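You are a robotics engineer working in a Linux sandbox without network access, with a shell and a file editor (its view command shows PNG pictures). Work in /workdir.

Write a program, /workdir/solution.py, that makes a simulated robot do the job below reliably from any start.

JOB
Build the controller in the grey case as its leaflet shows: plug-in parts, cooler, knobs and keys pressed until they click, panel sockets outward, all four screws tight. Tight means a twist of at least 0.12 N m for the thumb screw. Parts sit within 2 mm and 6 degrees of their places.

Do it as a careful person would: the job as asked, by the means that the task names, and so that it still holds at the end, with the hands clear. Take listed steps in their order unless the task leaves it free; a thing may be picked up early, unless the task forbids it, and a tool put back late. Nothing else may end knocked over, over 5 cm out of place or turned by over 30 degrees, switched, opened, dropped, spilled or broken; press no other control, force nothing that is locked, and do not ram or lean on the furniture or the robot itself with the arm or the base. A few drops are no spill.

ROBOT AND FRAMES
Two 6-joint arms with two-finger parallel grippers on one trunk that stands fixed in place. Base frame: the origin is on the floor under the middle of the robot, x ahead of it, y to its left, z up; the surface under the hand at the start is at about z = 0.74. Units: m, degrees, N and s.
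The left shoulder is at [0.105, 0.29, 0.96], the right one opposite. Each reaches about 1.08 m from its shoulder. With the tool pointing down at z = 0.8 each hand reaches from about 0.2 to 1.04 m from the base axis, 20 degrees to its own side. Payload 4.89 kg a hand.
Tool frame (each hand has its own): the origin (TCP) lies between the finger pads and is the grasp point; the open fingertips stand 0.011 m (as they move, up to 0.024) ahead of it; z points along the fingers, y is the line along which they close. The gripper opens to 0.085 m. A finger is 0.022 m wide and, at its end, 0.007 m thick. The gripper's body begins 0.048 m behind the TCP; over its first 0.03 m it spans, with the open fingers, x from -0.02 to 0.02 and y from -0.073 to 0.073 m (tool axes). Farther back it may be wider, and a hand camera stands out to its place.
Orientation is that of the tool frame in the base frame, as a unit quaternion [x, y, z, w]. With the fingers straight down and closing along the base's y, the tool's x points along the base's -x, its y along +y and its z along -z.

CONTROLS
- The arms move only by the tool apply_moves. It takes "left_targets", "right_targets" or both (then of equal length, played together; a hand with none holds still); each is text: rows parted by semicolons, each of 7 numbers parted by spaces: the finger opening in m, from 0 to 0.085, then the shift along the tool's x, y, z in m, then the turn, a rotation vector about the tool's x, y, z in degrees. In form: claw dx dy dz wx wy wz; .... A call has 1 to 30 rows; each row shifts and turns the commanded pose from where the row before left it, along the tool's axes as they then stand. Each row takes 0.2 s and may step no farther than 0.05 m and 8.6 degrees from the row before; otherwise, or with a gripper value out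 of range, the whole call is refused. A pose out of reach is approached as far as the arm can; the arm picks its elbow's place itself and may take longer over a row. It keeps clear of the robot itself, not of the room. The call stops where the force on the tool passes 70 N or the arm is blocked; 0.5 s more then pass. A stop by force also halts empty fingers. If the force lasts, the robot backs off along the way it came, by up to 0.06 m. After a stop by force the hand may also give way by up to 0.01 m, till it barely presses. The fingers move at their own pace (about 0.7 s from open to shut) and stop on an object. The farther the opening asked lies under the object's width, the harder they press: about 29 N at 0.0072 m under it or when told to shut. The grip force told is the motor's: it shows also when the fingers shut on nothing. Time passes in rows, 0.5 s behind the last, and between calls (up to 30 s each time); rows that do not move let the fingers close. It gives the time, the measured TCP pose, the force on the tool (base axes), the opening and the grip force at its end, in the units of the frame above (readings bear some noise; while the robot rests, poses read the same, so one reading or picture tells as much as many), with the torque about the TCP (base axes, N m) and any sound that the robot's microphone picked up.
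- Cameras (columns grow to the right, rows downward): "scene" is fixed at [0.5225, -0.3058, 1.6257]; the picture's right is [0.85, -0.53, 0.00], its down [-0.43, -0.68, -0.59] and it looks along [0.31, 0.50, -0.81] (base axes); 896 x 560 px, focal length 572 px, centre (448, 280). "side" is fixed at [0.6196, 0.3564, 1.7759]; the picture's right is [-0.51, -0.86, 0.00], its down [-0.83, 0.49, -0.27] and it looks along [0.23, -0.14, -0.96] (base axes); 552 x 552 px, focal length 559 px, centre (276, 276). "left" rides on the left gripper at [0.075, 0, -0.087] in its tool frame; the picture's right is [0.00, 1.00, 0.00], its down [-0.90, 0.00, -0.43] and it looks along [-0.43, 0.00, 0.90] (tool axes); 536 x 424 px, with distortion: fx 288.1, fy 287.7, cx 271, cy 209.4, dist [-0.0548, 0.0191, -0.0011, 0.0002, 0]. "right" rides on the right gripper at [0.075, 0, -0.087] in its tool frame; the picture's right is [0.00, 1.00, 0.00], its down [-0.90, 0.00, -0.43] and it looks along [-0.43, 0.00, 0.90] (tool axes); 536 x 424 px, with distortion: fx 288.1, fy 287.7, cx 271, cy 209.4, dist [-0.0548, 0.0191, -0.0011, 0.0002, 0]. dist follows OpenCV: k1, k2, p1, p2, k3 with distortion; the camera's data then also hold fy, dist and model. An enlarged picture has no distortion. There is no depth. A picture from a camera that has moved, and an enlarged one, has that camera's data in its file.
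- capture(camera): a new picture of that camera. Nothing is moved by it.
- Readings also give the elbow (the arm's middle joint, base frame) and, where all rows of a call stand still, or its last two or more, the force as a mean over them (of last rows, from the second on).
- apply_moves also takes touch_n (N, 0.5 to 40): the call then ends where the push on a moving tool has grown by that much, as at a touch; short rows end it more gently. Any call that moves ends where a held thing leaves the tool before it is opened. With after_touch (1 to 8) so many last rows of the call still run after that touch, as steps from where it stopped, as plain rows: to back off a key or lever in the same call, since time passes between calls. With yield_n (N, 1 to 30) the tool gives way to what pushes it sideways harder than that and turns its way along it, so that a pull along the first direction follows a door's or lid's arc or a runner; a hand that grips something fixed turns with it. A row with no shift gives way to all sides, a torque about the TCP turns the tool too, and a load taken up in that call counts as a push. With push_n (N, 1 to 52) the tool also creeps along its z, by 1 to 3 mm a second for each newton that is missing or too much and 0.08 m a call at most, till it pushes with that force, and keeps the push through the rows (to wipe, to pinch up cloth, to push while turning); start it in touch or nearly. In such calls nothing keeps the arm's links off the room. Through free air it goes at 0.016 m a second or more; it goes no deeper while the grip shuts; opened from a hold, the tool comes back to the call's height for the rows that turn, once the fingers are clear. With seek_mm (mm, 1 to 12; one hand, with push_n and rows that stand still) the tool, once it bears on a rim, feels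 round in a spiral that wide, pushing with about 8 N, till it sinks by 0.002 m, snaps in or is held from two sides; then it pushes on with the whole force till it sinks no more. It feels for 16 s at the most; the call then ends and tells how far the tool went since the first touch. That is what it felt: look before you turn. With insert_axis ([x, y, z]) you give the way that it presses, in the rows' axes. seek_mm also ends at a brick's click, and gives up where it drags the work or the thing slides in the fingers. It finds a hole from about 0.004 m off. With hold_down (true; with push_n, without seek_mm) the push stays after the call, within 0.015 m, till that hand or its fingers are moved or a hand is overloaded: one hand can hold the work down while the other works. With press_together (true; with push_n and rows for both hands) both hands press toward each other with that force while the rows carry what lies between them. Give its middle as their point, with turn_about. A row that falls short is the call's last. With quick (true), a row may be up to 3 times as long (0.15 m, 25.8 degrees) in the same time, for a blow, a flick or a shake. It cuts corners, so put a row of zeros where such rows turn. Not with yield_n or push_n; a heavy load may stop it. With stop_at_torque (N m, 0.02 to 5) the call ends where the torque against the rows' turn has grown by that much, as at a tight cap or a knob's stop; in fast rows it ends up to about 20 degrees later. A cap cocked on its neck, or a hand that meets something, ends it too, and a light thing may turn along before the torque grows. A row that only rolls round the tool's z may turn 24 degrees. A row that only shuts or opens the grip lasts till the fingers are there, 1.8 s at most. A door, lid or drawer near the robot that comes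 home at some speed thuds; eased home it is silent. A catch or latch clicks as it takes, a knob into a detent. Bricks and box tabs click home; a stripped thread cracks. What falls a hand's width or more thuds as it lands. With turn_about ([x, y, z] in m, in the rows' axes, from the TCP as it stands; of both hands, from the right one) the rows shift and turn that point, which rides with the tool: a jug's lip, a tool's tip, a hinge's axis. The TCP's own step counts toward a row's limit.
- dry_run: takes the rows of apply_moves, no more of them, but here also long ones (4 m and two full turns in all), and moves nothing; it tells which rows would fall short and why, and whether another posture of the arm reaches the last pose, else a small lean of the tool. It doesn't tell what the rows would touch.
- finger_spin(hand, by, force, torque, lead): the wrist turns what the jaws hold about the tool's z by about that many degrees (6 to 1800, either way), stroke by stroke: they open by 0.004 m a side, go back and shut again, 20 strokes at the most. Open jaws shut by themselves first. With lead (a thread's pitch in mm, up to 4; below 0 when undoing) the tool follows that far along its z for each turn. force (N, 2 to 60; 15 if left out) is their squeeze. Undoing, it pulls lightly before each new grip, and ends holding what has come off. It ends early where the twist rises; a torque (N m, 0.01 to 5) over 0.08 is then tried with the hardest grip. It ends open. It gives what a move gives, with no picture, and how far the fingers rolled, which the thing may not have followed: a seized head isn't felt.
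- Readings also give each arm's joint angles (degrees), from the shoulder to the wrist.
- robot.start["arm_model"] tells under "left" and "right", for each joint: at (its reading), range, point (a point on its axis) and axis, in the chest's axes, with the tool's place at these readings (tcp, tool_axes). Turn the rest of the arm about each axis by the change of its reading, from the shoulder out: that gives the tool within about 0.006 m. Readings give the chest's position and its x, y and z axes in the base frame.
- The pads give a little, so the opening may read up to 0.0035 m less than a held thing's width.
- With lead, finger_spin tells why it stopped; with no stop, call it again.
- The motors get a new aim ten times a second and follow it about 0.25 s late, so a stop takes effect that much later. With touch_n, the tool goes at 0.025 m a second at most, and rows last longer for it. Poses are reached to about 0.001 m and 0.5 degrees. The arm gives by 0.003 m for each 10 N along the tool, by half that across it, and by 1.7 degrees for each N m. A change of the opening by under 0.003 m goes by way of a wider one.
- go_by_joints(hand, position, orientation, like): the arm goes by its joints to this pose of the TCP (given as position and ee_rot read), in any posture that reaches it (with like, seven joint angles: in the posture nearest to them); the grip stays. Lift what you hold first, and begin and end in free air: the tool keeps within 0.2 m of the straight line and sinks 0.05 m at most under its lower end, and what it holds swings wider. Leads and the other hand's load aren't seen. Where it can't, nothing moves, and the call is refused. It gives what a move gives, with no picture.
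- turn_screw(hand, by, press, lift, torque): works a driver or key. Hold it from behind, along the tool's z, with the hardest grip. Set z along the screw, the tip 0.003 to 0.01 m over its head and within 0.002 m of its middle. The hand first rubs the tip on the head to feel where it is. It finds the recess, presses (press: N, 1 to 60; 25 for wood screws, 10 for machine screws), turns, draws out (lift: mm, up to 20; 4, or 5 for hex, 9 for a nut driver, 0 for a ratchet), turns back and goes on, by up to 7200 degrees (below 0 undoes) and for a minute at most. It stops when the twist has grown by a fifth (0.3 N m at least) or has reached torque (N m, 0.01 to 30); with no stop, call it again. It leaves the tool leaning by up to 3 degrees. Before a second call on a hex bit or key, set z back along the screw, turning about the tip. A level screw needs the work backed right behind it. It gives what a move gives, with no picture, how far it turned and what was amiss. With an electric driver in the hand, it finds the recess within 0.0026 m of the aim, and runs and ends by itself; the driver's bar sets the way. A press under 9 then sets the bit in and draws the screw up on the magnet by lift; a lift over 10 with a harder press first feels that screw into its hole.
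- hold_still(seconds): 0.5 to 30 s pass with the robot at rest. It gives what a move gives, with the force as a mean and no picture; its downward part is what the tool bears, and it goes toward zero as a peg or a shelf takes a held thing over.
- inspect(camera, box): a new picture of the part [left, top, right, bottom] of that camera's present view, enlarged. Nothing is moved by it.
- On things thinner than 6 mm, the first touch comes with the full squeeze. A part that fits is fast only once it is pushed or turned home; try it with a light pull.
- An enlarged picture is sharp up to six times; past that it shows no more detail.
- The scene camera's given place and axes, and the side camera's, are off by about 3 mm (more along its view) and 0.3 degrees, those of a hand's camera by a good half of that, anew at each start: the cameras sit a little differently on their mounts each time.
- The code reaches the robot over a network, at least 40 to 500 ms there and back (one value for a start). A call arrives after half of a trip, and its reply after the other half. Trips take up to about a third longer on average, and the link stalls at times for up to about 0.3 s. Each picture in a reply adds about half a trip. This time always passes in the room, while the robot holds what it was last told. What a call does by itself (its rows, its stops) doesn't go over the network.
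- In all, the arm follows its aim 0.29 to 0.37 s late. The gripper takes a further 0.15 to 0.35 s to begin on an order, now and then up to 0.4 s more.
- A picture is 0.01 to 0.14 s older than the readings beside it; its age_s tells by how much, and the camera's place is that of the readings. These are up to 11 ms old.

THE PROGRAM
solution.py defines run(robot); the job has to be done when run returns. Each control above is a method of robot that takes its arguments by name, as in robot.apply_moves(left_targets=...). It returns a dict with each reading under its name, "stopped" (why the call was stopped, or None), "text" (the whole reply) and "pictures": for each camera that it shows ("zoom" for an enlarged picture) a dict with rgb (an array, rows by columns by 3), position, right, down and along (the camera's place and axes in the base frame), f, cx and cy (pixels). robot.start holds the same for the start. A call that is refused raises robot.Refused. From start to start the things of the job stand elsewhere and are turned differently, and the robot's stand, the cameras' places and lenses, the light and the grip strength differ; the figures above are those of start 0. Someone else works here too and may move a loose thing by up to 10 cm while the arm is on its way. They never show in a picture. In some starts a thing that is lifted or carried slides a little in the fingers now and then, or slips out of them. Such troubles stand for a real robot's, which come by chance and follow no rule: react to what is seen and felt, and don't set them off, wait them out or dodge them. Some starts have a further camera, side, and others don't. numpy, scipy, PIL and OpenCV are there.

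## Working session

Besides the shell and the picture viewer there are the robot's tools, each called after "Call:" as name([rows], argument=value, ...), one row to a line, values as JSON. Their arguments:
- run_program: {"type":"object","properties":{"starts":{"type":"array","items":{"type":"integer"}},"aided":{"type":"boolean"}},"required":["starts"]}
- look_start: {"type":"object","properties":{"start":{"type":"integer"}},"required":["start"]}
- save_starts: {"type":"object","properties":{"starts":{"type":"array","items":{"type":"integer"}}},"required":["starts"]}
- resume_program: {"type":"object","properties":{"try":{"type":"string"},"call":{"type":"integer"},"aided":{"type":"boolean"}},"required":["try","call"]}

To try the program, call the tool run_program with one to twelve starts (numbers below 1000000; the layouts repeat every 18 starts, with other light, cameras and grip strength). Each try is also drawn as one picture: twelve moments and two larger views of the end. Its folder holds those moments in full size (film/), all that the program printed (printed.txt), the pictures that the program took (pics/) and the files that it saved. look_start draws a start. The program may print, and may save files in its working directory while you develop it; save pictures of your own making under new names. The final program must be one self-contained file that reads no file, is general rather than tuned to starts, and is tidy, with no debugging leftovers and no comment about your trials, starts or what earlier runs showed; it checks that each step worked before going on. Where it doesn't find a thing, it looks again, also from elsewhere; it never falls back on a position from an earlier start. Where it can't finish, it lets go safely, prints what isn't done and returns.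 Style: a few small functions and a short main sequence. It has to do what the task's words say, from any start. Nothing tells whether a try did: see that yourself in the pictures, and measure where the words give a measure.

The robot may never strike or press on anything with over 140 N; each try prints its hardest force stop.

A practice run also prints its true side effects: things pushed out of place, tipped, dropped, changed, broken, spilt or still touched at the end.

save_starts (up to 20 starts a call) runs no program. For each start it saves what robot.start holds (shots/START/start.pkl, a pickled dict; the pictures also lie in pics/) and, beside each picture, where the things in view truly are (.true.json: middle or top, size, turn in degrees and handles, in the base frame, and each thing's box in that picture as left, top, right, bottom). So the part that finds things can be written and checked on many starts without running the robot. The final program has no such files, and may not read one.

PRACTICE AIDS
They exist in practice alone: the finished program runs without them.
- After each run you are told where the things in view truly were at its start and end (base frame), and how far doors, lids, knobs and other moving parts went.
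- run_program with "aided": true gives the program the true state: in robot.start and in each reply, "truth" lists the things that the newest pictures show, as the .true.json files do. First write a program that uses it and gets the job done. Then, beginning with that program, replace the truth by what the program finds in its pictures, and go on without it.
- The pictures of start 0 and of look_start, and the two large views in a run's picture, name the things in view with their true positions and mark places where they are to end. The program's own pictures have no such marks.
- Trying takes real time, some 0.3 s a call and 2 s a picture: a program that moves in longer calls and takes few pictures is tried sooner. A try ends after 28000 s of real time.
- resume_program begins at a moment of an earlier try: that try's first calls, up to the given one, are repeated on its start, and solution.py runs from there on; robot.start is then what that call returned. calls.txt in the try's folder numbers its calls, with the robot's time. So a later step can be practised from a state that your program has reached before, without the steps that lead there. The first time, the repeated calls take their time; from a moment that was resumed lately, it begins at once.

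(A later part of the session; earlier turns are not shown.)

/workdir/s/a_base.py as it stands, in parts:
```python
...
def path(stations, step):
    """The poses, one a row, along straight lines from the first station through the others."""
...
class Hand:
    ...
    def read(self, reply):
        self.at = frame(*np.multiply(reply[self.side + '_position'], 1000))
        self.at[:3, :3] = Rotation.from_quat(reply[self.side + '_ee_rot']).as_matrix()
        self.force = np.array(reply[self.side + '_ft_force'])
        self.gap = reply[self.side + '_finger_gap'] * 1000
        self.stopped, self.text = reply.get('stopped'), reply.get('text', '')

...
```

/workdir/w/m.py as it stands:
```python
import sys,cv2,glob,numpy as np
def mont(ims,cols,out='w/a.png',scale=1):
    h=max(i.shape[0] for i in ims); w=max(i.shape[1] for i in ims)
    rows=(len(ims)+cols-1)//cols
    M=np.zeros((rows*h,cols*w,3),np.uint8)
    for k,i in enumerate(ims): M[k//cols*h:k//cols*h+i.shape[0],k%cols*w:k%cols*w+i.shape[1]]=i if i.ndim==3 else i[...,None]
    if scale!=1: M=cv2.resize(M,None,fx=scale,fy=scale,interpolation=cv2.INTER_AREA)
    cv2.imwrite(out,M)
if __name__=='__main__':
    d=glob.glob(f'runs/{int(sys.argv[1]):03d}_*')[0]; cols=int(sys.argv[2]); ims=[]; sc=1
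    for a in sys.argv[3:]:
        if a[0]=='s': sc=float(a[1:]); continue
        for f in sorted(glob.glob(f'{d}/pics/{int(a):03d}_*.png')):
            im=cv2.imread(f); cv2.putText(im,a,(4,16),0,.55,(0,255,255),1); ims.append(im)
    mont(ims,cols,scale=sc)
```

View /workdir/runs/018_start20/film.png

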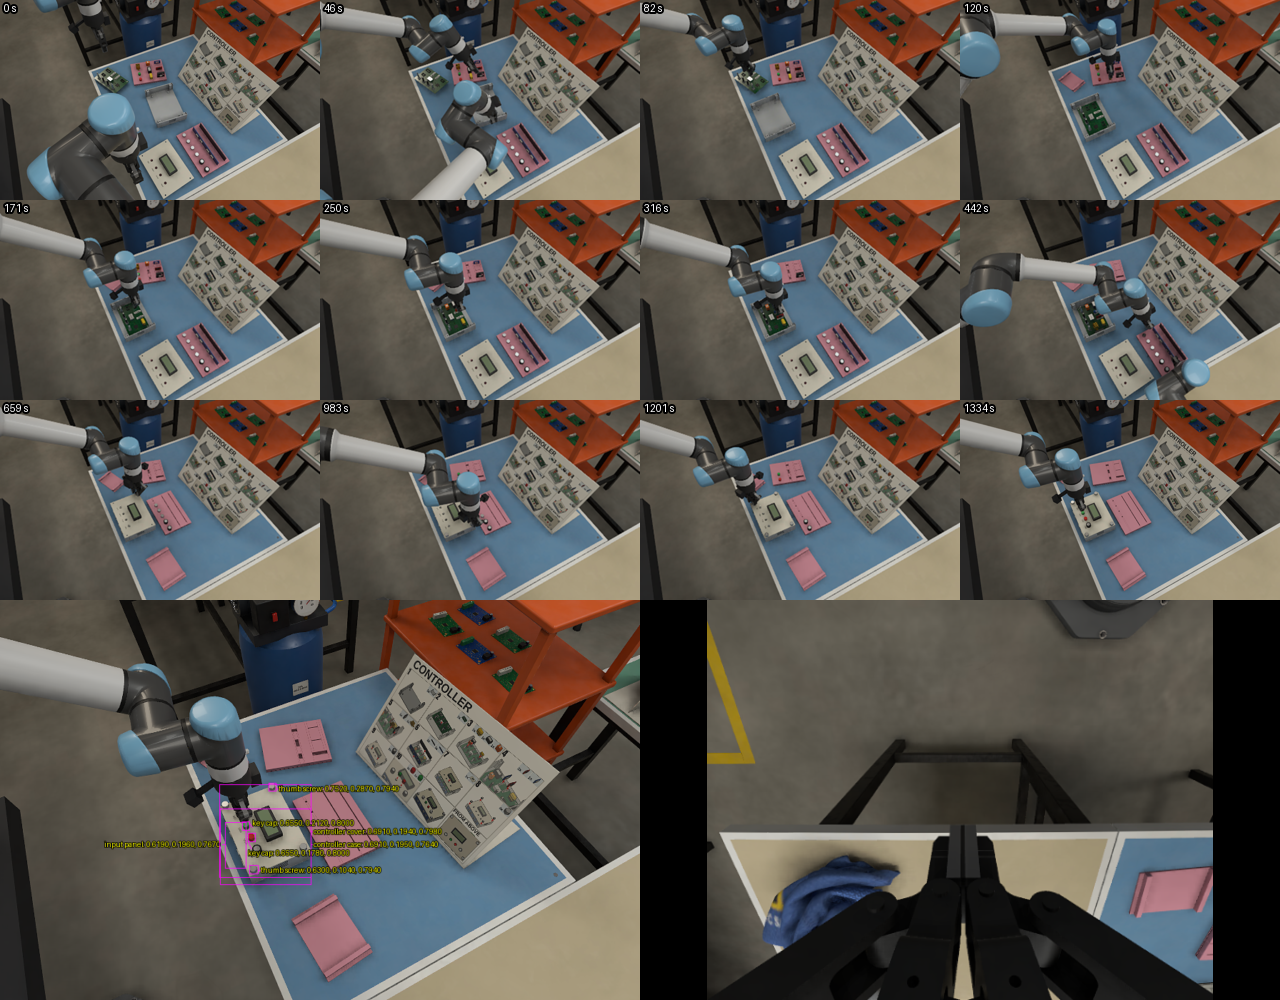

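```bash
cd /workdir; W=420 w/lg 018_start20 190 600 | grep -v '\] e \[' | grep -v '\] \. [0-9]* \[[^{]* g [0-9.]*/[0-9]*$' | grep -v "'push_n': 1}" | sed 's/stopped in row 6 (left hand): //; s/the left tool went since the first touch/went/; s/it sank and bears again, or is held from two sides; the commanded pose is.*/SANK/'
```

```text
[190 307s] light [-0.07 -0.19 -2. 0.34 -0. -0.11] False
[191 316s] . 6 {'push_n': 30, 'seek_mm': 3} [724. 207.5 790.1] f [-0.6 0. 4.6] g 8.2/39 went: [0.0004, -0.0039, -0.001] SANK
[193 321s] hard [-0.46 -4.19 -1. -1.6 -0. -0.22] False
[194 321s] fit in_hand [0.1 0.04 0.71 0. 0.22 -0. ] 0.84 
[198 330s] . 16 {'push_n': 40} [724.8 211.2 801. ] f [-8.4 1.3 39.9] g 0.0/31
[200 335s] top [-0.66 0.51 3.87 0.11 0.23 -0.11] False
[202 336s] fit look [2.83 0.37 0. 0. 0. -0.24] 0.84 
[202 336s] == fetch fan
[204 341s] fit look [-0.12 0.12 0. 0. 0. 0.03] 1.00 
[205 341s] fit look [-0.44 0.91 0. 0. 0. 0.34] 0.96 
[208 346s] . 1 {'touch_n': 5} [925.9 369.4 787.9] f [0.8 -0.1 -0.1] g 48.9/0
[209 349s] grasp [-0.86 0.33 0.07 -0.12 0.34 0.08]
[210 349s] fit in_hand [-1.19 0.24 1.44 -0. -1.32 -0. ] 0.57 
[211 351s] == place fan
[213 354s] fit look [-0.41 0.15 0. 0. 0. -0.06] 0.96 
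[214 354s] fit in_hand [-0.3 -0. 0.37 0. -0.69 0. ] 0.75 
[222 365s] over [-0.1 0.15 -17.3 -0.24 0.06 0.2 ]
[223 369s] . 14 {'push_n': 10} [692.5 108.5 794.2] f [-1.1 0.6 -0.4] g 40.1/38
[223 369s] light [0.12 -0.35 -4.2 -0.24 0.06 0.2 ] False
[224 376s] . 6 {'push_n': 30, 'seek_mm': 3} [689.6 109.1 791.1] f [-0.9 1. 2. ] g 40.1/39 went: [-0.0029, 0.0009, 0.0] SANK
[224 376s] hard [0.68 -3.25 -1.1 -0.16 -0.83 0.36] False
[225 376s] fit in_hand [-1.43 0.2 1.72 0. -0.96 -0. ] 0.80 
[229 385s] . 16 {'push_n': 40} [692.6 108.5 809.6] f [-10.1 4.4 37.7] g 0.0/29
[232 392s] top [-0.77 -0.45 -0.23 -0.08 -0.08 -0.13] False
[234 393s] fit look [-0.13 -1.85 0. 0. 0. -0.56] 0.98 
[234 393s] == fetch cooler
[236 397s] fit look [0.46 0.38 0. 0. 0. 0.18] 1.00 
[237 397s] fit look [0.27 1.01 0. 0. 0. -0.39] 0.65 
[242 405s] . 1 {'touch_n': 5} [838.8 474.6 787.3] f [0.3 0.1 -0.4] g 30.8/0
[243 406s] grasp [0.26 -0.07 0.41 0.02 0.11 -0.16]
[244 406s] fit in_hand [-0.11 -0.04 0.15 -0. 1.79 -0. ] 0.62 
[245 409s] == place cooler
[247 412s] fit look [0.22 0.33 0. 0. 0. 0.06] 0.82 
[248 412s] fit in_hand [-0.12 -0.05 0.14 -0. 1.64 -0. ] 0.67 
[250 416s] over [0.1 -0.17 -11.8 -0. -0.11 0.13]
[251 420s] . 12 {'push_n': 10} [685.3 141.1 788.7] f [-3.5 1.2 8.7] g 22.1/39 heard: snap
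[254 427s] light [0.48 -0.17 -0.6 0.11 -0.11 0.13] True
[255 427s] fit in_hand [-0.13 -0.04 0.15 -0. 1.43 -0. ] 0.76 
[258 430s] fit look [-0.81 0.34 0. 0. 0. 0.03] 0.80 
[258 430s] == bring_panel_pad
[260 433s] fit look [4.09 0.23 0. 0. 0. -0.14] 0.94 
[260 433s] == slide panel pad
[261 439s] . 16 [898.2 38.4 870.3] f [-0.1 0.5 0.6] g 0.0/31 R [908.6 -208.1 872.7] [0.4 -0.3 -0.5]
[262 442s] . 7 [899. 37.8 769.6] f [-0.2 0. 0.5] g 0.0/31 R [909.2 -205.9 772.4] [0.4 1.1 0.3]
[263 443s] . 1 [899.2 30.3 770.7] f [0.6 4.3 0.6] g 0.0/31 R [908.8 -198.4 772.9] [0. -3.1 0.3]
[264 444s] . 1 [899.3 29.8 770.8] f [-0.1 6. 2.2] g 0.0/31 R [908.8 -198.1 773. ] [-2.1 -7.6 -0.2]
[265 445s] . 1 [899.3 29.7 770.8] f [-2.5 10.7 2. ] g 0.0/31 R [908.8 -197.9 773. ] [0.1 -9. 0. ]
[266 452s] . 30 [863.8 243. 770.7] f [0.5 8.3 1.2] g 0.0/31 R [865.8 15.5 773.1] [-1.3 -13.2 1.5]
[267 454s] . 3 [856.9 263.4 771. ] f [0.5 9.5 0. ] g 0.0/31 R [858.9 35.4 773.2] [-0.4 -14.6 0.8]
[268 455s] . 1 [855.5 272.2 769.9] f [-0.2 -0.4 -1.1] g 0.0/32 R [857.4 28.3 772.7] [-0.3 -0.7 0. ]
[269 457s] . 4 [857.1 272.2 888.9] f [0.5 1.3 0.1] g 0.0/31 R [857.2 28.4 892.9] [0.5 0.3 0.5]
[270 461s] . 18 [856.7 271.9 889. ] f [0.5 -0.1 -0.3] g 0.0/32 R [401.6 -500.8 1049.3] [1. -0.5 0.1]
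[270 461s] == fetch black panel
[272 465s] fit look [-0.25 1.29 0. 0. 0. 0.12] 1.00 
[273 465s] fit look [0.75 0.09 0. 0. 0. -0. ] 0.94 
[276 470s] . 1 {'touch_n': 5} [912.1 149.7 795.3] f [0.5 0.3 -0.6] g 12.2/0
[277 471s] grasp [0.59 0.12 0.48 0.16 0. -0.21]
[278 471s] fit in_hand [-0.07 0.33 0.27 -0. -0.09 0. ] 0.83 
[279 474s] == place black panel
[281 476s] fit look [0.77 -0.29 0. 0. 0. 0.06] 0.75 
[282 476s] fit in_hand [-0.17 0.23 0.13 -0. 0. 0. ] 0.96 
[289 485s] over [-0.38 0.19 -45.6 0.33 0.16 -0.05]
[290 491s] . 24 {'push_n': 10} [760.7 192.8 798.3] f [-6.4 -0.7 9.5] g 2.4/33
[291 493s] light [-0.09 -0.81 -1.2 0.16 -0. -0.05] False
[292 493s] fit in_hand [-0.36 0.12 -0.28 -0. 0.33 -0. ] 0.86 
[295 498s] fit look [0.1 -0.39 0. 0. 0. -0.06] 0.98 
[295 498s] == fetch blue panel
[297 500s] fit look [0.13 0.44 0. 0. 0. 0.01] 1.00 
[298 500s] fit look [0.83 0.99 0. 0. 0. -0.01] 0.94 
[301 506s] . 1 {'touch_n': 5} [873.3 149. 795.6] f [0. 0.3 0.9] g 10.9/0
[302 507s] grasp [-0.31 0.27 -0.02 0.24 -0.08 0.12]
[303 507s] fit in_hand [-0.37 0.07 0.17 0. -0.41 -0. ] 0.95 
[304 509s] == place blue panel
[306 512s] fit look [0.22 -0.16 0. 0. 0. -0.12] 0.91 
[307 512s] fit in_hand [-0.43 0.15 0.3 -0. -0.17 0. ] 1.00 
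[312 519s] over [-0.33 -0.15 -45.5 0.24 0.16 0.27]
[313 525s] . 24 {'push_n': 10} [621.2 193.6 798.6] f [-4.9 -1.3 9.6] g 2.4/33
[314 527s] light [-0.07 -0.36 -1.1 0.08 -0. 0.1 ] False
[315 527s] fit in_hand [-0.36 0.05 0.18 0. -0.29 0. ] 1.00 
[318 531s] fit look [0.01 -0.21 0. 0. 0. 0.04] 0.93 
[320 535s] fit look [-0.34 0.72 0. 0. 0. 0.03] 0.94 
[320 535s] == fetch cover
[322 539s] fit look [3.84 -0.88 0. 0. 0. -0.16] 0.96 
[325 544s] . 1 {'touch_n': 5} [736.5 -84.7 783. ] f [0.3 0.6 0.7] g 48.7/0
[326 546s] grasp [-0.51 0.16 1.07 -0.33 0.15 0.01]
[327 546s] fit in_hand [-0.4 0.18 0.66 0.31 -0.13 0.11] 0.96 
[328 548s] == place cover
[330 551s] fit in_hand [-0.05 -0.03 -0.02 0.02 0. 0.02] 0.95 
[335 557s] over [-0.02 -0.1 -18.46 -0.25 -0.35 0.3 ]
[336 561s] . 15 {'push_n': 10} [704. 192.3 816.8] f [-0.6 -0.7 7.2] g 40.2/39
[337 564s] light [-0.41 0.2 0.74 -0.17 -0.27 0.3 ] False
[338 564s] fit in_hand [-0.09 0.07 -0.27 0.22 0.15 0. ] 0.93 
[341 567s] fit look [0. 0. 0. 0. 0. -0.] 0.00 
[341 567s] == fetch screw 1
[343 571s] fit look [-0.21 -0.35 0. 0. 0. -0.05] 1.00 
[344 571s] fit look [0.19 0.19 0. 0. 0. -0.01] 1.00 
[350 580s] . 1 {'touch_n': 5} [821.1 237.1 781. ] f [-0.9 -0.8 -0.4] g 25.1/0
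[351 582s] grasp [-0.05 -0.08 -0.25 -0.11 -0.11 -0.04]
[352 582s] fit in_hand [1.05 0.01 -0.25 0. 0.25 -0. ] 0.85 
[353 584s] == place screw 1
[355 586s] fit look [-0.81 0.74 0. 0. 0. -0.22] 0.86 
[356 586s] fit in_hand [1.03 0.01 -0.14 0. 0.05 0. ] 0.88 
[358 590s] over [-0.25 -0.06 -14.2 -0.23 0.12 -0.09]
[359 593s] . 13 {'push_n': 10} [753.6 284.5 824.1] f [-7.6 -0.2 9.4] g 16.1/39
[360 596s] light [0.46 -0.48 -4.2 0. 0.34 -0.09] False
[361 596s] fit in_hand [1.72 0.04 0.03 -0. -0.76 -0. ] 0.85 
[362 659s] . finger 1 {'hand': 'left', 'by': 1800, 'torque': 0.16, 'lead': 1} [754.3 284.8 822.4] f [-0.8 0.1 0.3] g 24.5/0 fingers rolled: 1050.0 strokes: 7
[362 659s] spin [-0.13 -0.17 -2.5 1.38 -0.59 149.44]
[363 720s] . finger 1 {'hand': 'left', 'by': 1800, 'torque': 0.16, 'lead': 1} [754.3 284.7 820.4] f [-0.4 0.6 0.6] g 24.5/0 fingers rolled: 900.0 strokes: 6
[363 720s] spin [-0.13 -0.27 -0.5 1.86 0.49 149.32]
[366 722s] fit look [-0.95 1.39 0. 0. 0. 0.2 ] 0.81 
[366 722s] == fetch screw 2
[368 728s] fit look [-0.13 0.21 0. 0. 0. 0.02] 1.00 
[369 728s] fit look [0.18 0.15 0. 0. 0. -0.01] 1.00 
[373 734s] . 1 {'touch_n': 5} [820.6 202.1 780.7] f [-0.3 0.8 -1. ] g 24.5/0
[374 736s] grasp [0.35 -0.6 0.25 0.23 0.11 -0.14]
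[375 736s] fit in_hand [1.15 0.03 -0.48 -0. 0.36 0. ] 0.92 
[376 738s] == place screw 2
[378 740s] fit look [0.71 -0.61 0. 0. 0. 0.01] 0.89 
[379 740s] fit in_hand [1.08 0.03 -0.51 -0. 0.75 -0. ] 0.92 
[381 744s] over [0.39 0.17 -13.8 0. -0. -0. ]
[382 748s] . 13 {'push_n': 10} [632. 102.8 823.5] f [-3.6 1.7 9. ] g 15.8/39
[385 755s] light [-0.33 -0.32 -4.1 0. -0. -0. ] False
[386 755s] fit in_hand [0.06 0.05 0.83 -0. 2.69 0. ] 0.73 
[387 819s] . finger 1 {'hand': 'left', 'by': 1800, 'torque': 0.16, 'lead': 1} [631.2 102.6 822.9] f [-0.5 -0.6 -0.1] g 23.4/0 fingers rolled: 1070.0 strokes: 7
[387 819s] spin [0.46 -0.53 -3.5 0.69 0.66 170.47]
[388 881s] . finger 1 {'hand': 'left', 'by': 1800, 'torque': 0.16, 'lead': 1} [630.9 102.6 821.4] f [-0.8 0.7 0.2] g 23.6/0 fingers rolled: 900.0 strokes: 6
[388 881s] spin [0.76 -0.53 -2. -0.68 1.19 170.81]
[391 884s] fit look [0.37 -0.81 0. 0. 0. -0.04] 0.89 
[391 884s] == fetch screw 3
[393 890s] fit look [-0.03 0.02 0. 0. 0. -0.01] 1.00 
[394 890s] fit look [0.25 0.25 0. 0. 0. -0.01] 1.00 
[397 895s] . 1 {'touch_n': 5} [821. 170. 781.2] f [0. -0.5 -0.7] g 24.9/0
[398 896s] grasp [0.43 0.53 -0.65 -0.11 -0.11 -0.15]
[399 896s] fit in_hand [1.71 0.03 -1.1 0. 0.32 -0. ] 0.77 
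[400 899s] == place screw 3
[402 901s] fit look [-0.48 0.36 0. 0. 0. -0.04] 0.84 
[403 901s] fit in_hand [0.89 0.12 0.18 -0. -0.17 0. ] 0.88 
[413 914s] over [-0.04 -0.15 -13.8 -0.12 -0.11 0.14]
[414 917s] . 13 {'push_n': 10} [750.9 101.1 824.6] f [-1.4 1.3 10.5] g 15.9/39
[415 920s] light [0.07 -0.36 -4.3 -0.12 -0.11 0.14] False
[416 920s] fit in_hand [1.12 0.05 -0.11 0. 0.06 0. ] 0.92 
[417 983s] . finger 1 {'hand': 'left', 'by': 1800, 'torque': 0.16, 'lead': 1} [750.1 101. 823.9] f [0.3 0.6 -0.1] g 23.1/0 fingers rolled: 1060.0 strokes: 7
[417 983s] spin [0.87 -0.47 -3.6 -0.49 0.36 159.88]
[418 1045s] . finger 1 {'hand': 'left', 'by': 1800, 'torque': 0.16, 'lead': 1} [750.9 101.8 823.3] f [0.1 1.1 0.1] g 23.1/0 fingers rolled: 910.0 strokes: 6
[418 1045s] spin [0.08 0.34 -3. -0.18 -0.83 169.7 ]
[421 1048s] fit look [-0.16 -0.55 0. 0. 0. 0.09] 0.78 
[421 1048s] == fetch screw 4
[423 1054s] fit look [0.01 -0.01 0. 0. 0. -0.01] 0.96 
[424 1054s] fit look [0.31 0.22 0. 0. 0. -0.01] 1.00 
[427 1059s] . 1 {'touch_n': 5} [821.6 135.7 781.1] f [0.5 0.1 0.3] g 25.7/0
[428 1060s] grasp [-0.25 0.28 -0.55 -0.34 -0. -0.16]
[429 1060s] fit in_hand [1.63 0.02 -1.22 0. -0.08 0. ] 0.73 
[430 1063s] == place screw 4
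[432 1066s] fit look [0.23 -0.28 0. 0. 0. -0.09] 0.87 
[433 1066s] fit in_hand [0.48 0.14 0.34 0. -0.41 -0. ] 0.81 
[435 1069s] over [0.02 0.17 -15. -0.12 -0.11 0.02]
[436 1073s] . 13 {'push_n': 10} [633. 287.4 824.3] f [-3.4 -0.5 9.6] g 15.9/38
[437 1075s] light [0.72 0.16 -4.2 -0.23 -0.11 0.02] False
[438 1075s] fit in_hand [0.36 0.06 -0.25 0. 0.32 -0. ] 0.92 
[439 1140s] . finger 1 {'hand': 'left', 'by': 1800, 'torque': 0.16, 'lead': 1} [632.6 288. 822.6] f [0.1 -0.2 -0.1] g 23.7/0 fingers rolled: 1050.0 strokes: 7
[439 1140s] spin [1.13 0.75 -2.4 -0.01 -1.24 150.14]
[440 1201s] . finger 1 {'hand': 'left', 'by': 1800, 'torque': 0.16, 'lead': 1} [631.8 287.9 820.9] f [-0.2 0.1 0.5] g 24.4/0 fingers rolled: 900.0 strokes: 6
[440 1201s] spin [1.93 0.64 -0.7 0.15 -1.09 150.73]
[443 1203s] fit look [-0.67 -0.42 0. 0. 0. 0.18] 0.89 
[443 1203s] == fetch left knob
[445 1209s] fit look [0.14 -0.21 0. 0. 0. 0.02] 1.00 
[446 1209s] fit look [0.43 0.29 0. 0. 0. -0.01] 1.00 
[449 1214s] . 1 {'touch_n': 5} [821.3 99.6 785.2] f [-0.1 0.1 0.8] g 30.4/0
[450 1216s] grasp [0.07 0.47 -1.41 -0.23 -0.11 -0.14]
[451 1216s] fit in_hand [0.58 0.04 0.42 0. -0.28 0. ] 0.96 
[452 1218s] == place left knob
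[454 1221s] fit look [-0.02 0.17 0. 0. 0. -0.01] 0.84 
[455 1221s] fit in_hand [0.51 0.05 0.44 -0. -0.12 0. ] 1.00 
[457 1225s] over [-0.14 0.14 -16.4 -0. -0.34 -0.38]
[458 1228s] . 13 {'push_n': 10} [656.3 249.7 825.4] f [-2.7 0.6 11.8] g 19.7/39 heard: snap
[459 1230s] light [0.1 0.24 0.1 -0.12 -0.34 -0.38] True
[460 1230s] fit in_hand [0.4 0.04 0.48 0. 0.08 -0. ] 1.00 
[463 1234s] fit look [0.12 0.27 0. 0. 0. 0. ] 0.85 
[463 1234s] == fetch right knob
[465 1237s] fit look [-0.33 0.16 0. 0. 0. 0. ] 1.00 
[466 1237s] fit look [0.57 0.31 0. 0. 0. -0.01] 1.00 
[471 1244s] . 1 {'touch_n': 5} [821.6 62.6 783.1] f [0.3 -0.2 0.2] g 29.6/0
[472 1246s] grasp [0.01 0.18 0.69 0.23 -0.11 0.21]
[473 1246s] fit in_hand [0.58 -0.02 0.37 0. -0.26 -0. ] 0.96 
[474 1248s] == place right knob
[476 1251s] fit look [-0.02 0.01 0. 0. 0. -0.01] 0.86 
[477 1251s] fit in_hand [0.44 -0. 0.59 -0. -0.34 0. ] 1.00 
[479 1255s] over [0.25 0.03 -13.6 0.12 0.23 -0.15]
[480 1258s] . 13 {'push_n': 10} [655. 141.8 823.1] f [-2. 0.7 9.9] g 20.1/39 heard: snap
[482 1263s] light [0.38 0.43 0.3 0.23 0.23 -0.15] True
[483 1263s] fit in_hand [0.44 0. 0.57 -0. -0.34 0. ] 1.00 
[486 1266s] fit look [-0.06 -0.11 0. 0. 0. 0.01] 0.83 
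[486 1266s] == fetch red key
[488 1270s] fit look [0.03 0.29 0. 0. 0. 0.01] 1.00 
[489 1270s] fit look [0.09 1.33 0. 0. 0. 0. ] 0.64 
[496 1279s] . 1 {'touch_n': 5} [815.7 388. 781.7] f [0.2 -0.7 0.7] g 24.1/0
[497 1281s] grasp [-0.07 0.11 -0.36 -0.24 -0.08 0.25]
[498 1281s] fit in_hand [-1.25 0.04 2.44 0. 1.52 0. ] 0.79 
[499 1283s] == place red key
[501 1286s] fit look [0.15 -0.05 0. 0. 0. -0.06] 0.91 
[502 1286s] fit in_hand [-1.13 0.07 2.27 -0. 1.51 0. ] 0.82 
[507 1293s] over [0.34 -0.21 -9.1 -0.35 -0.26 0.14]
[508 1296s] . 11 {'push_n': 10} [655.6 178.4 822. ] f [-2.4 0.7 9.6] g 14.5/39 heard: snap
[510 1301s] light [0.16 0.09 -0. -0.23 -0.26 0.14] True
[511 1301s] fit in_hand [-1.05 0.07 2.1 0. 1.46 0. ] 0.79 
[514 1304s] fit look [-0.04 0.23 0. 0. 0. 0.05] 0.89 
[514 1304s] == fetch green key
[516 1308s] fit look [-0.04 -0.36 0. 0. 0. 0.01] 1.00 
[517 1308s] fit look [0.11 1.14 0. 0. 0. 0. ] 0.64 
[520 1313s] . 1 {'touch_n': 5} [824.4 425. 780.5] f [-0.3 0. -0.1] g 23.9/0
[521 1314s] grasp [0.49 -0.02 1.14 0.04 0.34 0.01]
[522 1314s] fit in_hand [-1.82 0.02 2.47 0. 1.5 0. ] 0.69 
[523 1317s] == place green key
[525 1320s] fit look [-0.01 -0.39 0. 0. 0. 0.01] 0.91 
[526 1320s] fit in_hand [-1.81 0.04 2.44 -0. 1.54 -0. ] 0.79 
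[529 1325s] over [0.34 0.08 -8.9 0.35 0.12 0.2 ]
[530 1328s] . 11 {'push_n': 10} [655.2 212.5 820.4] f [-3.4 0.7 9.1] g 14.9/39 heard: snap
[531 1330s] light [0.19 0.18 0.1 0.35 0.12 0.2 ] True
[532 1330s] fit in_hand [-1.76 0.07 2.4 -0. 1.38 -0. ] 0.72 
[535 1334s] fit look [0.09 0.33 0. 0. 0. -0.01] 0.91 
[535 1334s] real 2077
```

```bash
cd /workdir; cat > w/lc <<'EOF'
#!/bin/bash
cd /workdir; W=420 w/lg "$@" | grep -v '\] e \[' | grep -v '\] \. [0-9]* \[[^{]* g [0-9.]*/[0-9]*$' | grep -v "'push_n': 1}" | grep -v "'touch_n': 5} \[.* g [0-9.]*/0$" | sed "s/stopped in row 6 (left hand): //; s/the left tool went since the first touch/went/; s/it sank and bears again, or is held from two sides; the commanded pose is.*/SANK/; s/'hand': 'left', //"
EOF
chmod +x w/lc; w/lg 018_start19 0 40 | tail -22; echo; w/lc 018_start20 30 200 | grep -v 'look\|fetch\|grasp'; echo;  for s in 6 4; do w/lc 018_start$s | grep '== place\|light\|hard\|top\|spin\|finger\|went\|heard' | cut -c1-170 | awk '/== place/{printf "\n%s %s:",$5,$6; next} /light|hard|top \[|spin/{$1="";$2="";printf "%s;",$0; next} /finger/{sub(/.*fingers rolled/,"");printf "%s",$0} /went/{sub(/.*went/,"");printf " went%s",$0}'; done
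```

```text
[20 44s] . 1 [767.7 310.1 798.3] f [-2.7 7.9 0.4] g 0.0/20 R [829.5 89.4 797.9] [0.1 -5.8 0. ]
[20 44s] e [-1.24 2.28 0.05 -0.36 0. 0.06] 1
[21 45s] . 1 [767.7 310. 798.4] f [-4.4 11.2 0.4] g 0.0/20 R [829.5 89.5 798. ] [0.8 -10.5 -1.6]
[21 45s] e [-1.4 4.14 -0.35 -0.49 -0.02 -0.02] 1
[22 49s] . 15 [680.9 316.3 797. ] f [2. 9.7 0.2] g 0.0/20 R [680.8 87. 796.7] [3. -9.5 0.2]
[22 49s] e [-0.95 4.05 1.03 -0.62 -0.06 -0.11] 15
[23 50s] . 1 [679.6 323.3 798.3] f [0.2 0.8 0. ] g 0.0/21 R [678.9 79.7 797.7] [0.4 1.2 0. ]
[23 50s] e [-0.02 -0.12 -0.05 -0.04 0.07 -0.13] 1
[24 52s] . 4 [678.2 324.7 918.4] f [0.2 1.8 1.1] g 0.0/20 R [677.2 79.6 917.6] [0.3 0.8 -0.1]
[24 52s] e [1.1 1.25 -0.95 -0.04 0.07 -0.13] 4
[25 56s] . 17 [678.4 324.6 918.4] f [-0.6 0.1 0. ] g 0.0/20 R [398.6 -498. 1048.4] [0. 0.9 0. ]
[26 59s] . 9 [903.2 454. 833.6] f [-0.7 -1.2 0.7] g 41.2/0
[26 59s] e [-0.6 -0.18 3.61 0.13 -0.09 0.18] 9
[27 59s] fit look [0.91 2.91 0. 0. 0. -0.41] 1.00 
[28 59s] fit look [-0.09 0.45 0. 0. 0. 0.05] 0.77 
[29 61s] . 1 [906.2 453.4 801.3] f [-0.1 0.3 -0.4] g 41.2/0
[29 61s] e [0.15 -0.91 2.91 0.11 0.02 -0.18] 1
[30 62s] . 1 [906.2 453.5 801.3] f [0.9 -0.7 -0.1] g 41.2/0
[30 62s] e [0.11 -0.82 2.61 0.13 -0.09 -0.18] 1
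[31 63s] . 1 {'touch_n': 5} [907. 453.6 791.6] f [0.4 0.5 -0.3] g 41.2/0 stopped in row 1 (left hand): TOUCH
[31 63s] TROUBLE the fingers met something over the power brick
[31 63s] real 73

[44 88s] fit in_hand [0.47 0.04 0.88 -0.01 -0.1 0.07] 0.95 
[45 91s] == place board
[48 94s] fit in_hand [0. 0.01 0.04 0.01 0.03 -0.01] 0.97 
[52 100s] over [-0.26 0.22 -13.28 0.23 -0.07 -0.18]
[53 103s] . 12 {'push_n': 10} [686.4 194.7 780.1] f [-2.9 -0.1 7.8] g 29.9/39
[54 106s] light [0.12 -0.28 -0.28 0.23 -0.07 -0.18] False
[55 106s] fit in_hand [-0.04 -0.06 -0.15 -0.15 0.16 0.06] 0.96 
[69 123s] fit in_hand [-0.15 -0. 1.07 -0. -3.57 -0. ] 0.50 
[70 125s] == place battery
[73 128s] fit in_hand [-0.16 -0. 1.05 0. -3.51 0. ] 0.50 
[81 139s] over [0.21 0.21 -10.6 0.11 0.1 0.13]
[82 142s] . 11 {'push_n': 10} [724.5 141.2 794.5] f [-2.2 0.5 8.6] g 28.9/39 heard: snap
[83 144s] light [0.21 -0.19 -1.7 0.11 0.1 0.13] True
[84 144s] fit in_hand [0.29 0. 0.41 -0. -3.7 0. ] 0.50 
[98 162s] fit in_hand [-0.12 0.18 1.24 -0. -0.34 -0. ] 0.66 
[99 164s] == place power brick
[102 167s] fit in_hand [0.18 0.12 0.78 0. -0.48 0. ] 0.66 
[107 174s] over [-0.14 -0.21 -9.8 -0. -0.23 -0.11]
[108 177s] . 11 {'push_n': 10} [724. 251. 792.] f [-2.9 0.1 8.7] g 32.0/39
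[109 180s] light [0.21 -0.01 -3.2 -0. -0.12 -0.11] False
[110 184s] . 6 {'push_n': 30, 'seek_mm': 3} [724.2 251. 789.4] f [-1.2 1.1 4.2] g 32.0/39 went: [0.0002, 0.0003, -0.0025] heard: snap SANK
[112 189s] hard [0.03 -0.01 -0.7 -0.57 0.11 -0.11] True
[113 189s] fit in_hand [-0.22 0.18 1.23 0. 0.06 0. ] 0.62 
[124 203s] fit in_hand [-0.71 -0.04 2.35 0. 0.57 0. ] 0.84 
[125 206s] == place relay
[128 209s] fit in_hand [-0.76 -0.04 2.36 -0. 0.81 -0. ] 0.77 
[131 214s] over [0.46 0.04 -9.1 0.11 0.16 0.02]
[132 217s] . 11 {'push_n': 10} [688. 250.8 792.4] f [-2.7 0.5 9.9] g 20.8/39
[134 222s] light [0.14 -0.26 -3.6 0.11 0.16 0.02] False
[135 227s] . 6 {'push_n': 30, 'seek_mm': 3} [687.6 251.4 789.9] f [0.2 -0.5 3. ] g 20.8/39 went: [-0.0001, 0.0006, -0.0026] heard: snap SANK
[136 229s] hard [0.53 0.34 -1.1 0.46 0.05 0.02] True
[137 229s] fit in_hand [-0.73 -0.04 2.17 0. 0.96 -0. ] 0.76 
[148 243s] fit in_hand [0.24 0.01 0.48 0. 0.83 -0. ] 1.00 
[149 245s] == place red card
[152 248s] fit in_hand [0.28 0.04 0.38 -0. 0.92 -0. ] 0.72 
[165 265s] over [-0.16 -0.35 -8.5 -0.12 -0.1 -0.31]
[166 268s] . 11 {'push_n': 10} [724.3 179.1 791.9] f [-4.4 -2.6 10. ] g 7.9/39
[167 270s] light [-0.44 -0.55 -3.5 0.12 0.13 0.26] False
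[168 276s] . 6 {'push_n': 30, 'seek_mm': 3} [724.6 178.9 788.9] f [-0.7 -0.9 1.7] g 7.9/39 went: [0.0003, -0.0002, -0.0027] heard: snap SANK
[168 276s] hard [-0.73 -0.75 -0.5 -0.23 0.24 0.38] True
[169 276s] fit in_hand [0.45 0.05 0.61 0. 0.01 -0. ] 0.84 
[181 291s] fit in_hand [-0.09 0.23 0.54 -0. 1.07 0. ] 0.81 
[182 293s] == place blue card
[185 296s] fit in_hand [0.19 0.2 0.69 0. 0.1 0. ] 0.70 
[188 302s] over [0.02 -0.09 -9.8 0.34 -0. -0.11]
[189 305s] . 11 {'push_n': 10} [723.6 211.5 791.6] f [-3.5 0.3 8.2] g 8.2/39
[190 307s] light [-0.07 -0.19 -2. 0.34 -0. -0.11] False
[191 316s] . 6 {'push_n': 30, 'seek_mm': 3} [724. 207.5 790.1] f [-0.6 0. 4.6] g 8.2/39 went: [0.0004, -0.0039, -0.001] SANK
[193 321s] hard [-0.46 -4.19 -1. -1.6 -0. -0.22] False
[194 321s] fit in_hand [0.1 0.04 0.71 0. 0.22 -0. ] 0.84 
[198 330s] . 16 {'push_n': 40} [724.8 211.2 801. ] f [-8.4 1.3 39.9] g 0.0/31
[200 335s] top [-0.66 0.51 3.87 0.11 0.23 -0.11] False


board :  light [-0.14 0.39 -0.37 -0.08 0.14 0.03] False;
battery :  light [0.44 -0.09 -6.8 0.11 0.4 -0.12] False; went: [-0.0007, 0.0005, -0.0057] heard: snap SANK  hard [1.42 0.11 -0.3 -0.11 -1.2 0.11] True;
power brick:  light [0. 0.52 -6. -0.23 -0.08 0.12] False; went: [-0.0009, 0.0012, -0.0062] heard: snap SANK  hard [1.01 1.72 0.4 0.23 -0.76 0.12] True;
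relay :  light [0.47 0.41 -5.3 -0. 0.14 -0.09] False; went: [-0.0009, 0.0004, -0.0046] heard: snap SANK  hard [1.17 0.71 -0.4 0. -1.23 0.14] True;
red card:  light [0.19 0.44 -1.5 0.23 0.14 -0.12] False; went: [-0.0037, -0.0015, -0.0013] SANK  hard [4.09 -0.93 -0.19 -0.8 -0.9 -0.12] False;  top [-1.7 2.63 3.75 0. 0. -0.01] False;
blue card:  light [0.18 0.73 -1.9 -0.34 0.13 0.13] False; went: [-0.0001, 0.0038, -0.0014] SANK  hard [0.18 4.63 -0.5 2.75 0.36 -0.1 ] False;  top [0.36 -0.97 3.65 -0.11 -0. -0.1 ] False;
fan :  light [0.39 0.19 -5.7 -0.32 0.12 0.14] False; went: [-0.0001, 0.0002, -0.0052] SANK  hard [0.6 0.09 0.5 -0.32 -1.83 -0.42] False;  top [0.43 1.49 -0.25 0.41 -0.08 0.06] False;
cooler :  light [0.06 0.02 -1. -0.11 -0.08 -0.16] True;
black panel:  light [-0.65 0.15 -0.9 0.16 0.08 0.23] False;
blue panel:  light [-0.5 0.25 -0.8 -0. 0. -0. ] False;
cover :  light [0.73 -0.18 0.44 -0.21 -0.09 0.07] False;
screw 1:  light [-0.86 0.68 -4.1 -0. 0. -0.19] False;: 1050.0 strokes: 7  spin [0.94 0.5 -3.1 -0.15 0.27 150.23];: 900.0 strokes: 6  spin [0.84 0.6 -1.4 -0.93 0.58 150.45];
screw 2:  light [-0.28 0.39 -3.8 -0.11 -0.23 -0.14] False;: 1070.0 strokes: 7  spin [0.22 0.79 -2.6 1.03 -1.02 170.1 ];: 900.0 strokes: 6  spin [0.62 0.49 -1.1 1.37 0.17 170.1 ];
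screw 3:  light [0.07 0.86 -4.4 -0.34 -0.23 0.18] False;: 1070.0 strokes: 7  spin [0.56 0.57 -2.3 -1.2 0.83 169.5 ];: 900.0 strokes: 6  spin [0.06 1.06 -1.6 -1.54 0.49 169.73];
screw 4:  light [-0.33 0.1 -4.6 0. 0.11 0.02] False;: 1060.0 strokes: 7  spin [2.07 0.01 -3.8 0.16 -0.13 159.63];: 900.0 strokes: 6  spin [2.17 0.31 -3.2 -0. -0.13 159.5 ];
left knob:  light [0.17 1.15 0.2 -0.23 -0.23 -0.02] True;
right knob:  light [0.07 1.08 -0.1 -0. 0.23 0.09] True;
red key:  light [0.28 0.9 -0.3 -0.23 0.03 -0.2 ] True;
green key:  light [0.42 1.39 -0.2 -0.23 0.01 0.03] True;
board :  light [-0.42 0.31 -0.61 0.13 -0.5 -0.06] False;
battery :  light [-0.41 -0.35 -3.6 0.11 0.34 -0.04] False; went: [-0.0029, 0.0004, -0.003] heard: snap SANK  hard [2.58 0.07 -0.5 0.23 -0.46 -0.04] True;
power brick:  light [0.02 -0.15 -3.8 -0.23 -0.11 -0.12] False; went: [-0.0005, -0.0006, -0.0033] heard: snap SANK  hard [0.32 -0.75 -0.7 -0.11 -0.34 -0.12] True;
relay :  light [-0.41 0.23 -2.2 0.11 0.1 -0. ] False; went: [0.0011, -0.0018, -0.0015] SANK  hard [-1.5 -1.57 -0.8 -1.5 2.96 0.11] False;  top [0.96 1.44 -0.12 -0.23 0.11 -0. ] False;
red card:  light [-0.25 0.19 -3.3 0.34 0.01 -0.01] False; went: [0.0004, 0.0, -0.0028] heard: snap SANK  hard [-0.34 0.08 -0.7 0.34 -0.1 -0.01] True;
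blue card:  light [-0.51 0.06 -1.3 -0.12 0.11 0.19] True;
fan :  light [-0.14 0.58 -1. -0.32 0.21 -0.28] False; went: [-0.0028, 0.0007, -0.0003]  hard [0.41 -4.42 -0.6 -0.24 -0.52 0.85] False;  top [1.46 -4.52 -0.22 0.32 0. -0.12] False;
cooler :  light [0.35 -0.08 -1.1 -0.23 -0.01 -0.25] True;
black panel:  light [-0.51 0.42 -0.9 -0.25 -0.24 0.2 ] False;
blue panel:  light [-0.58 0.92 -1. -0. -0.08 -0.1 ] False;
cover :  light [-0.26 0.11 -4.18 0.27 0.06 -0. ] False; went: [-0.0021, -0.0023, -0.0054] SANK  hard [-2.51 -1.74 1.51 -1.02 -0.09 1.21] False;
screw 1:  light [-0.55 0.8 -3.5 -0. -0.23 -0.12] False;: 1050.0 strokes: 7  spin [-3.15 0.8 -2.3 0.6 -0.94 149.33];: 900.0 strokes: 6  spin [-3.92 1.43 -0.8 0.16 0.31 148.64];
screw 2:  light [0.27 0.07 -4.6 -0.01 -0.34 -0.34] False;: 1070.0 strokes: 7  spin [-0.93 0.2 -2.3 1.03 0.5 169.56];: 900.0 strokes: 6  spin [-0.63 0.19 -1.5 0.19 0.85 169.79];
screw 3:  light [0.54 -0.24 -4.4 0.24 0.23 0.1 ] False;: 1060.0 strokes: 7  spin [-1.35 0.21 -2.51 0.18 0.75 159.73];: 910.0 strokes: 6  spin [-0.96 -0.1 -1.5 -0.15 1.16 169.42];
screw 4:  light [-0.13 0.66 -4.2 -0.34 0.35 -0.07] False;: 1050.0 strokes: 7  spin [-2.32 1.03 -1.6 -1.08 0.02 149.35];: 900.0 strokes: 6  spin [-1.62 1.01 0. -1.09 -0.6 148.88];
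left knob:  light [0.04 0.01 0.1 -0. -0. -0.12] True;
right knob:  light [-0.3 0.1 0.6 0.23 0.22 0.01] True;
red key:  light [-0.2 -0.16 0.2 -0.34 -0.13 0.17] True;
green key:  light [-0.01 0.33 -0.2 0.35 0.14 0.14] True;
```

```bash
cd /workdir; grep -h heard runs/018_*/log.txt | sed 's/.*apply_ *//; s/\[.*heard/heard/; s/stopped.*//' | sort | uniq -c; python3 - <<'EOF'
import re,glob,numpy as np
R=[]
for f in glob.glob('/workdir/runs/018_*/log.txt'):
    prev=None;L=open(f).read().split('\n')
    for a,b in zip(L,L[1:]+['']):
        m=re.search(r' \. (\w+) +(\d+) +(\{.*?\})? *\[(.*?)\] f \[(.*?)\]',a)
        if m:
            p=np.array(m[4].split(),float); F=np.array(m[5].split(),float)
            e=re.search(r' e \[(.*?)\] (\d+)',b)
            if e and prev is not None and np.linalg.norm(F)<2.5: R.append([np.linalg.norm(p-prev),int(e[2]),m[3] is not None,*map(float,e[1].split())])
            prev=p
R=np.array(R)
for name,k in [('tiny<0.6',(R[:,0]<.6)),('.6-3',(R[:,0]>.6)&(R[:,0]<3)),('3-8',(R[:,0]>3)&(R[:,0]<8)),('touch',R[:,2]>0),('15 slow',(R[:,0]>12)&(R[:,0]<18)&(R[:,1]>=3)),('25-40 1row',(R[:,0]>25)&(R[:,0]<40)&(R[:,1]==1)),('35-60 >=4rows',(R[:,0]>35)&(R[:,0]<60)&(R[:,1]>=4)),('45-55 3rows',(R[:,0]>42)&(R[:,0]<58)&(R[:,1]==3)),('long',R[:,0]>100)]:
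    print(name,k.sum(),R[k,3:].mean(0).round(2),R[k,3:].std(0).round(2))
EOF
w/lg 018_start6 | awk '/== place red card/,/== fetch fan/' | grep -v '\] e \[' | tail -42 | cut -c1-200
```

```text
      8 11 {'push_n': 10} heard: snap
      3 12 {'push_n': 10} heard: snap
      6 13 {'push_n': 10} heard: snap
      9 6 {'push_n': 30, 'seek_mm': 3} heard: snap 
      3 7 {'push_n': 1} heard: snap
tiny<0.6 133 [-0.1  -0.01  0.29 -0.02 -0.    0.01] [0.74 0.78 0.86 0.15 0.14 0.18]
.6-3 406 [-0.03 -0.04  0.15  0.01  0.01 -0.  ] [0.74 0.73 0.73 0.17 0.16 0.2 ]
3-8 10 [-0.04 -0.12  0.26 -0.05 -0.02 -0.02] [0.6  0.51 0.51 0.12 0.12 0.15]
touch 58 [-0.1  -0.01  0.4  -0.01 -0.01 -0.02] [0.68 0.77 0.95 0.17 0.17 0.19]
15 slow 57 [-0.03  0.08  0.2  -0.05  0.   -0.04] [0.69 0.71 0.94 0.17 0.17 0.17]
25-40 1row 60 [ 0.09 -0.18  0.17 -0.01  0.03  0.04] [1.19 1.26 1.33 0.17 0.19 0.22]
35-60 >=4rows 53 [-0.13 -0.01  0.15  0.07 -0.02 -0.03] [0.77 0.94 1.06 0.18 0.17 0.18]
45-55 3rows 59 [-0.1  -0.15  0.13 -0.    0.01  0.  ] [0.79 0.92 0.89 0.09 0.08 0.14]
long 158 [-0.06 -0.06  0.1   0.04  0.02  0.  ] [1.32 1.31 1.37 0.19 0.17 0.19]
[170 276s] fit look [1.31 -2.59 0. 0. 0. -0.36] 0.69 
[170 276s] == fetch blue card
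[171 281s] . 14 [908.8 518.3 839.3] f [0.4 -0.6 0.5] g 16.9/0
[172 281s] fit look [0.97 0.56 0. 0. 0. -0.33] 1.00 
[173 281s] fit look [-0.05 -0.09 0. 0. 0. -0.12] 0.93 
[174 282s] . 1 [909.6 517.2 804.5] f [2.1 0.1 -0.1] g 16.9/0
[175 283s] . 1 [910.8 516.5 802.9] f [0.3 0.4 0. ] g 16.9/0
[176 284s] . 1 [910.9 516.5 803.3] f [0.1 0.1 -0.1] g 16.9/0
[177 285s] . 1 [912.1 516.3 805.3] f [0. 0.8 -0.2] g 16.9/0
[178 286s] . 1 [912.6 518. 803.5] f [-0.3 -0.5 -0.4] g 16.9/0
[179 288s] . 1 {'touch_n': 5} [911.6 517.4 783.4] f [-0.5 -0.3 0.6] g 16.9/0
[180 290s] . 1 [911.8 518.3 783.8] f [0. 1.9 -0.2] g 7.9/28
[180 290s] grasp [0.28 0.03 -0.21 -0.11 -0.02 -0.1 ]
[181 290s] fit in_hand [-0.29 -0.61 0.38 -0. -0.88 -0. ] 0.86 
[182 291s] . 4 [912.8 518.7 798.2] f [0.9 0.1 -1. ] g 7.9/29
[182 291s] == place blue card
[183 295s] . 14 [730.9 173.6 852.6] f [0.5 0. 0.2] g 7.9/29
[184 295s] fit look [0.13 0.65 0. 0. 0. -0.07] 0.86 
[185 295s] fit in_hand [-0.32 -0.62 0.41 0. -0.91 0. ] 0.81 
[186 297s] . 4 [731. 174.9 800.2] f [0.6 0.1 0.7] g 7.9/29
[187 298s] . 1 [730.6 174. 799.2] f [0.2 0.2 -0.7] g 7.9/29
[188 300s] . 1 [730.5 173.8 798.1] f [0.2 -0.6 0.8] g 7.9/29
[189 300s] . 1 [729.2 173.3 800.3] f [0.5 -0.5 -0.9] g 7.9/28
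[190 302s] . 1 [729.1 173.3 800.2] f [0. -0.3 0.3] g 7.9/29
[191 303s] . 1 [730.2 172.8 801.1] f [-0.2 -0.6 -0.3] g 7.9/29
[192 304s] . 1 [729.1 173. 800.1] f [-0.3 -0.9 0.5] g 7.9/29
[192 304s] over [0.28 0.23 -10.2 -0.11 0.25 0.24]
[193 307s] . 11 {'push_n': 10} [729.2 173.7 793. ] f [-2.8 2.5 10.1] g 7.9/29
[194 309s] . 7 {'push_n': 1} [729.2 173.5 791.8] f [-1. 1.5 0.8] g 7.9/28 heard: snap
[194 309s] light [0.18 0.73 -1.9 -0.34 0.13 0.13] False
[195 317s] . 6 {'push_n': 30, 'seek_mm': 3} [729.2 177.4 790.4] f [-0.5 1.1 0.7] g 7.9/29 the left tool went since the first touch: [-0.0001, 0.0038, -0.0014] stopped in row 6 (left hand): it sank and
[195 317s] hard [0.18 4.63 -0.5 2.75 0.36 -0.1 ] False
[196 317s] fit in_hand [-0.34 -0.51 0.19 -0. -0.71 0. ] 0.79 
[197 319s] . 1 [729.1 177. 789.2] f [-0.3 -0.1 -0.2] g 15.8/0
[198 320s] . 2 [729.7 172.3 816.9] f [-0.6 -0.2 -0.2] g 15.8/0
[199 321s] . 1 [729.7 172.4 817. ] f [-0.2 0.6 -1.1] g 0.1/24
[200 325s] . 16 {'push_n': 40} [730.4 170.6 801.1] f [-9.4 -2.4 38.8] g 0.1/24
[201 328s] . 7 {'push_n': 1} [729.3 171.8 802. ] f [0.1 -1. 1.8] g 0.1/23
[201 328s] top [0.36 -0.97 3.65 -0.11 -0. -0.1 ] False
[202 329s] . 3 [729.7 172.7 850.5] f [0.6 -0.3 -0.2] g 0.1/23
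[203 329s] fit look [-1.37 -0.12 0. 0. 0. 0.2 ] 0.77 
[203 329s] == fetch fan
```

```bash
cd /workdir; mkdir -p w/keep/018; for s in 4 6 20; do mkdir -p w/keep/018/$s; cp -r runs/018_start$s/{pics,log.txt} runs/018_start$s/*.pkl w/keep/018/$s/; done; du -sh w/keep; python3 - <<'EOF'
import sys; sys.path.insert(0,'w')
from m import mont
import cv2,glob
ims=[cv2.imread(glob.glob(f'runs/018_start20/fit{n:04d}_*.jpg')[0]) for n in (205,214,237,248,273,282,330,344,356,446,455,489,502,73,281,355)]
mont(ims,4,'w/v.png',0.7)
EOF
```

```text
149M	w/keep
```

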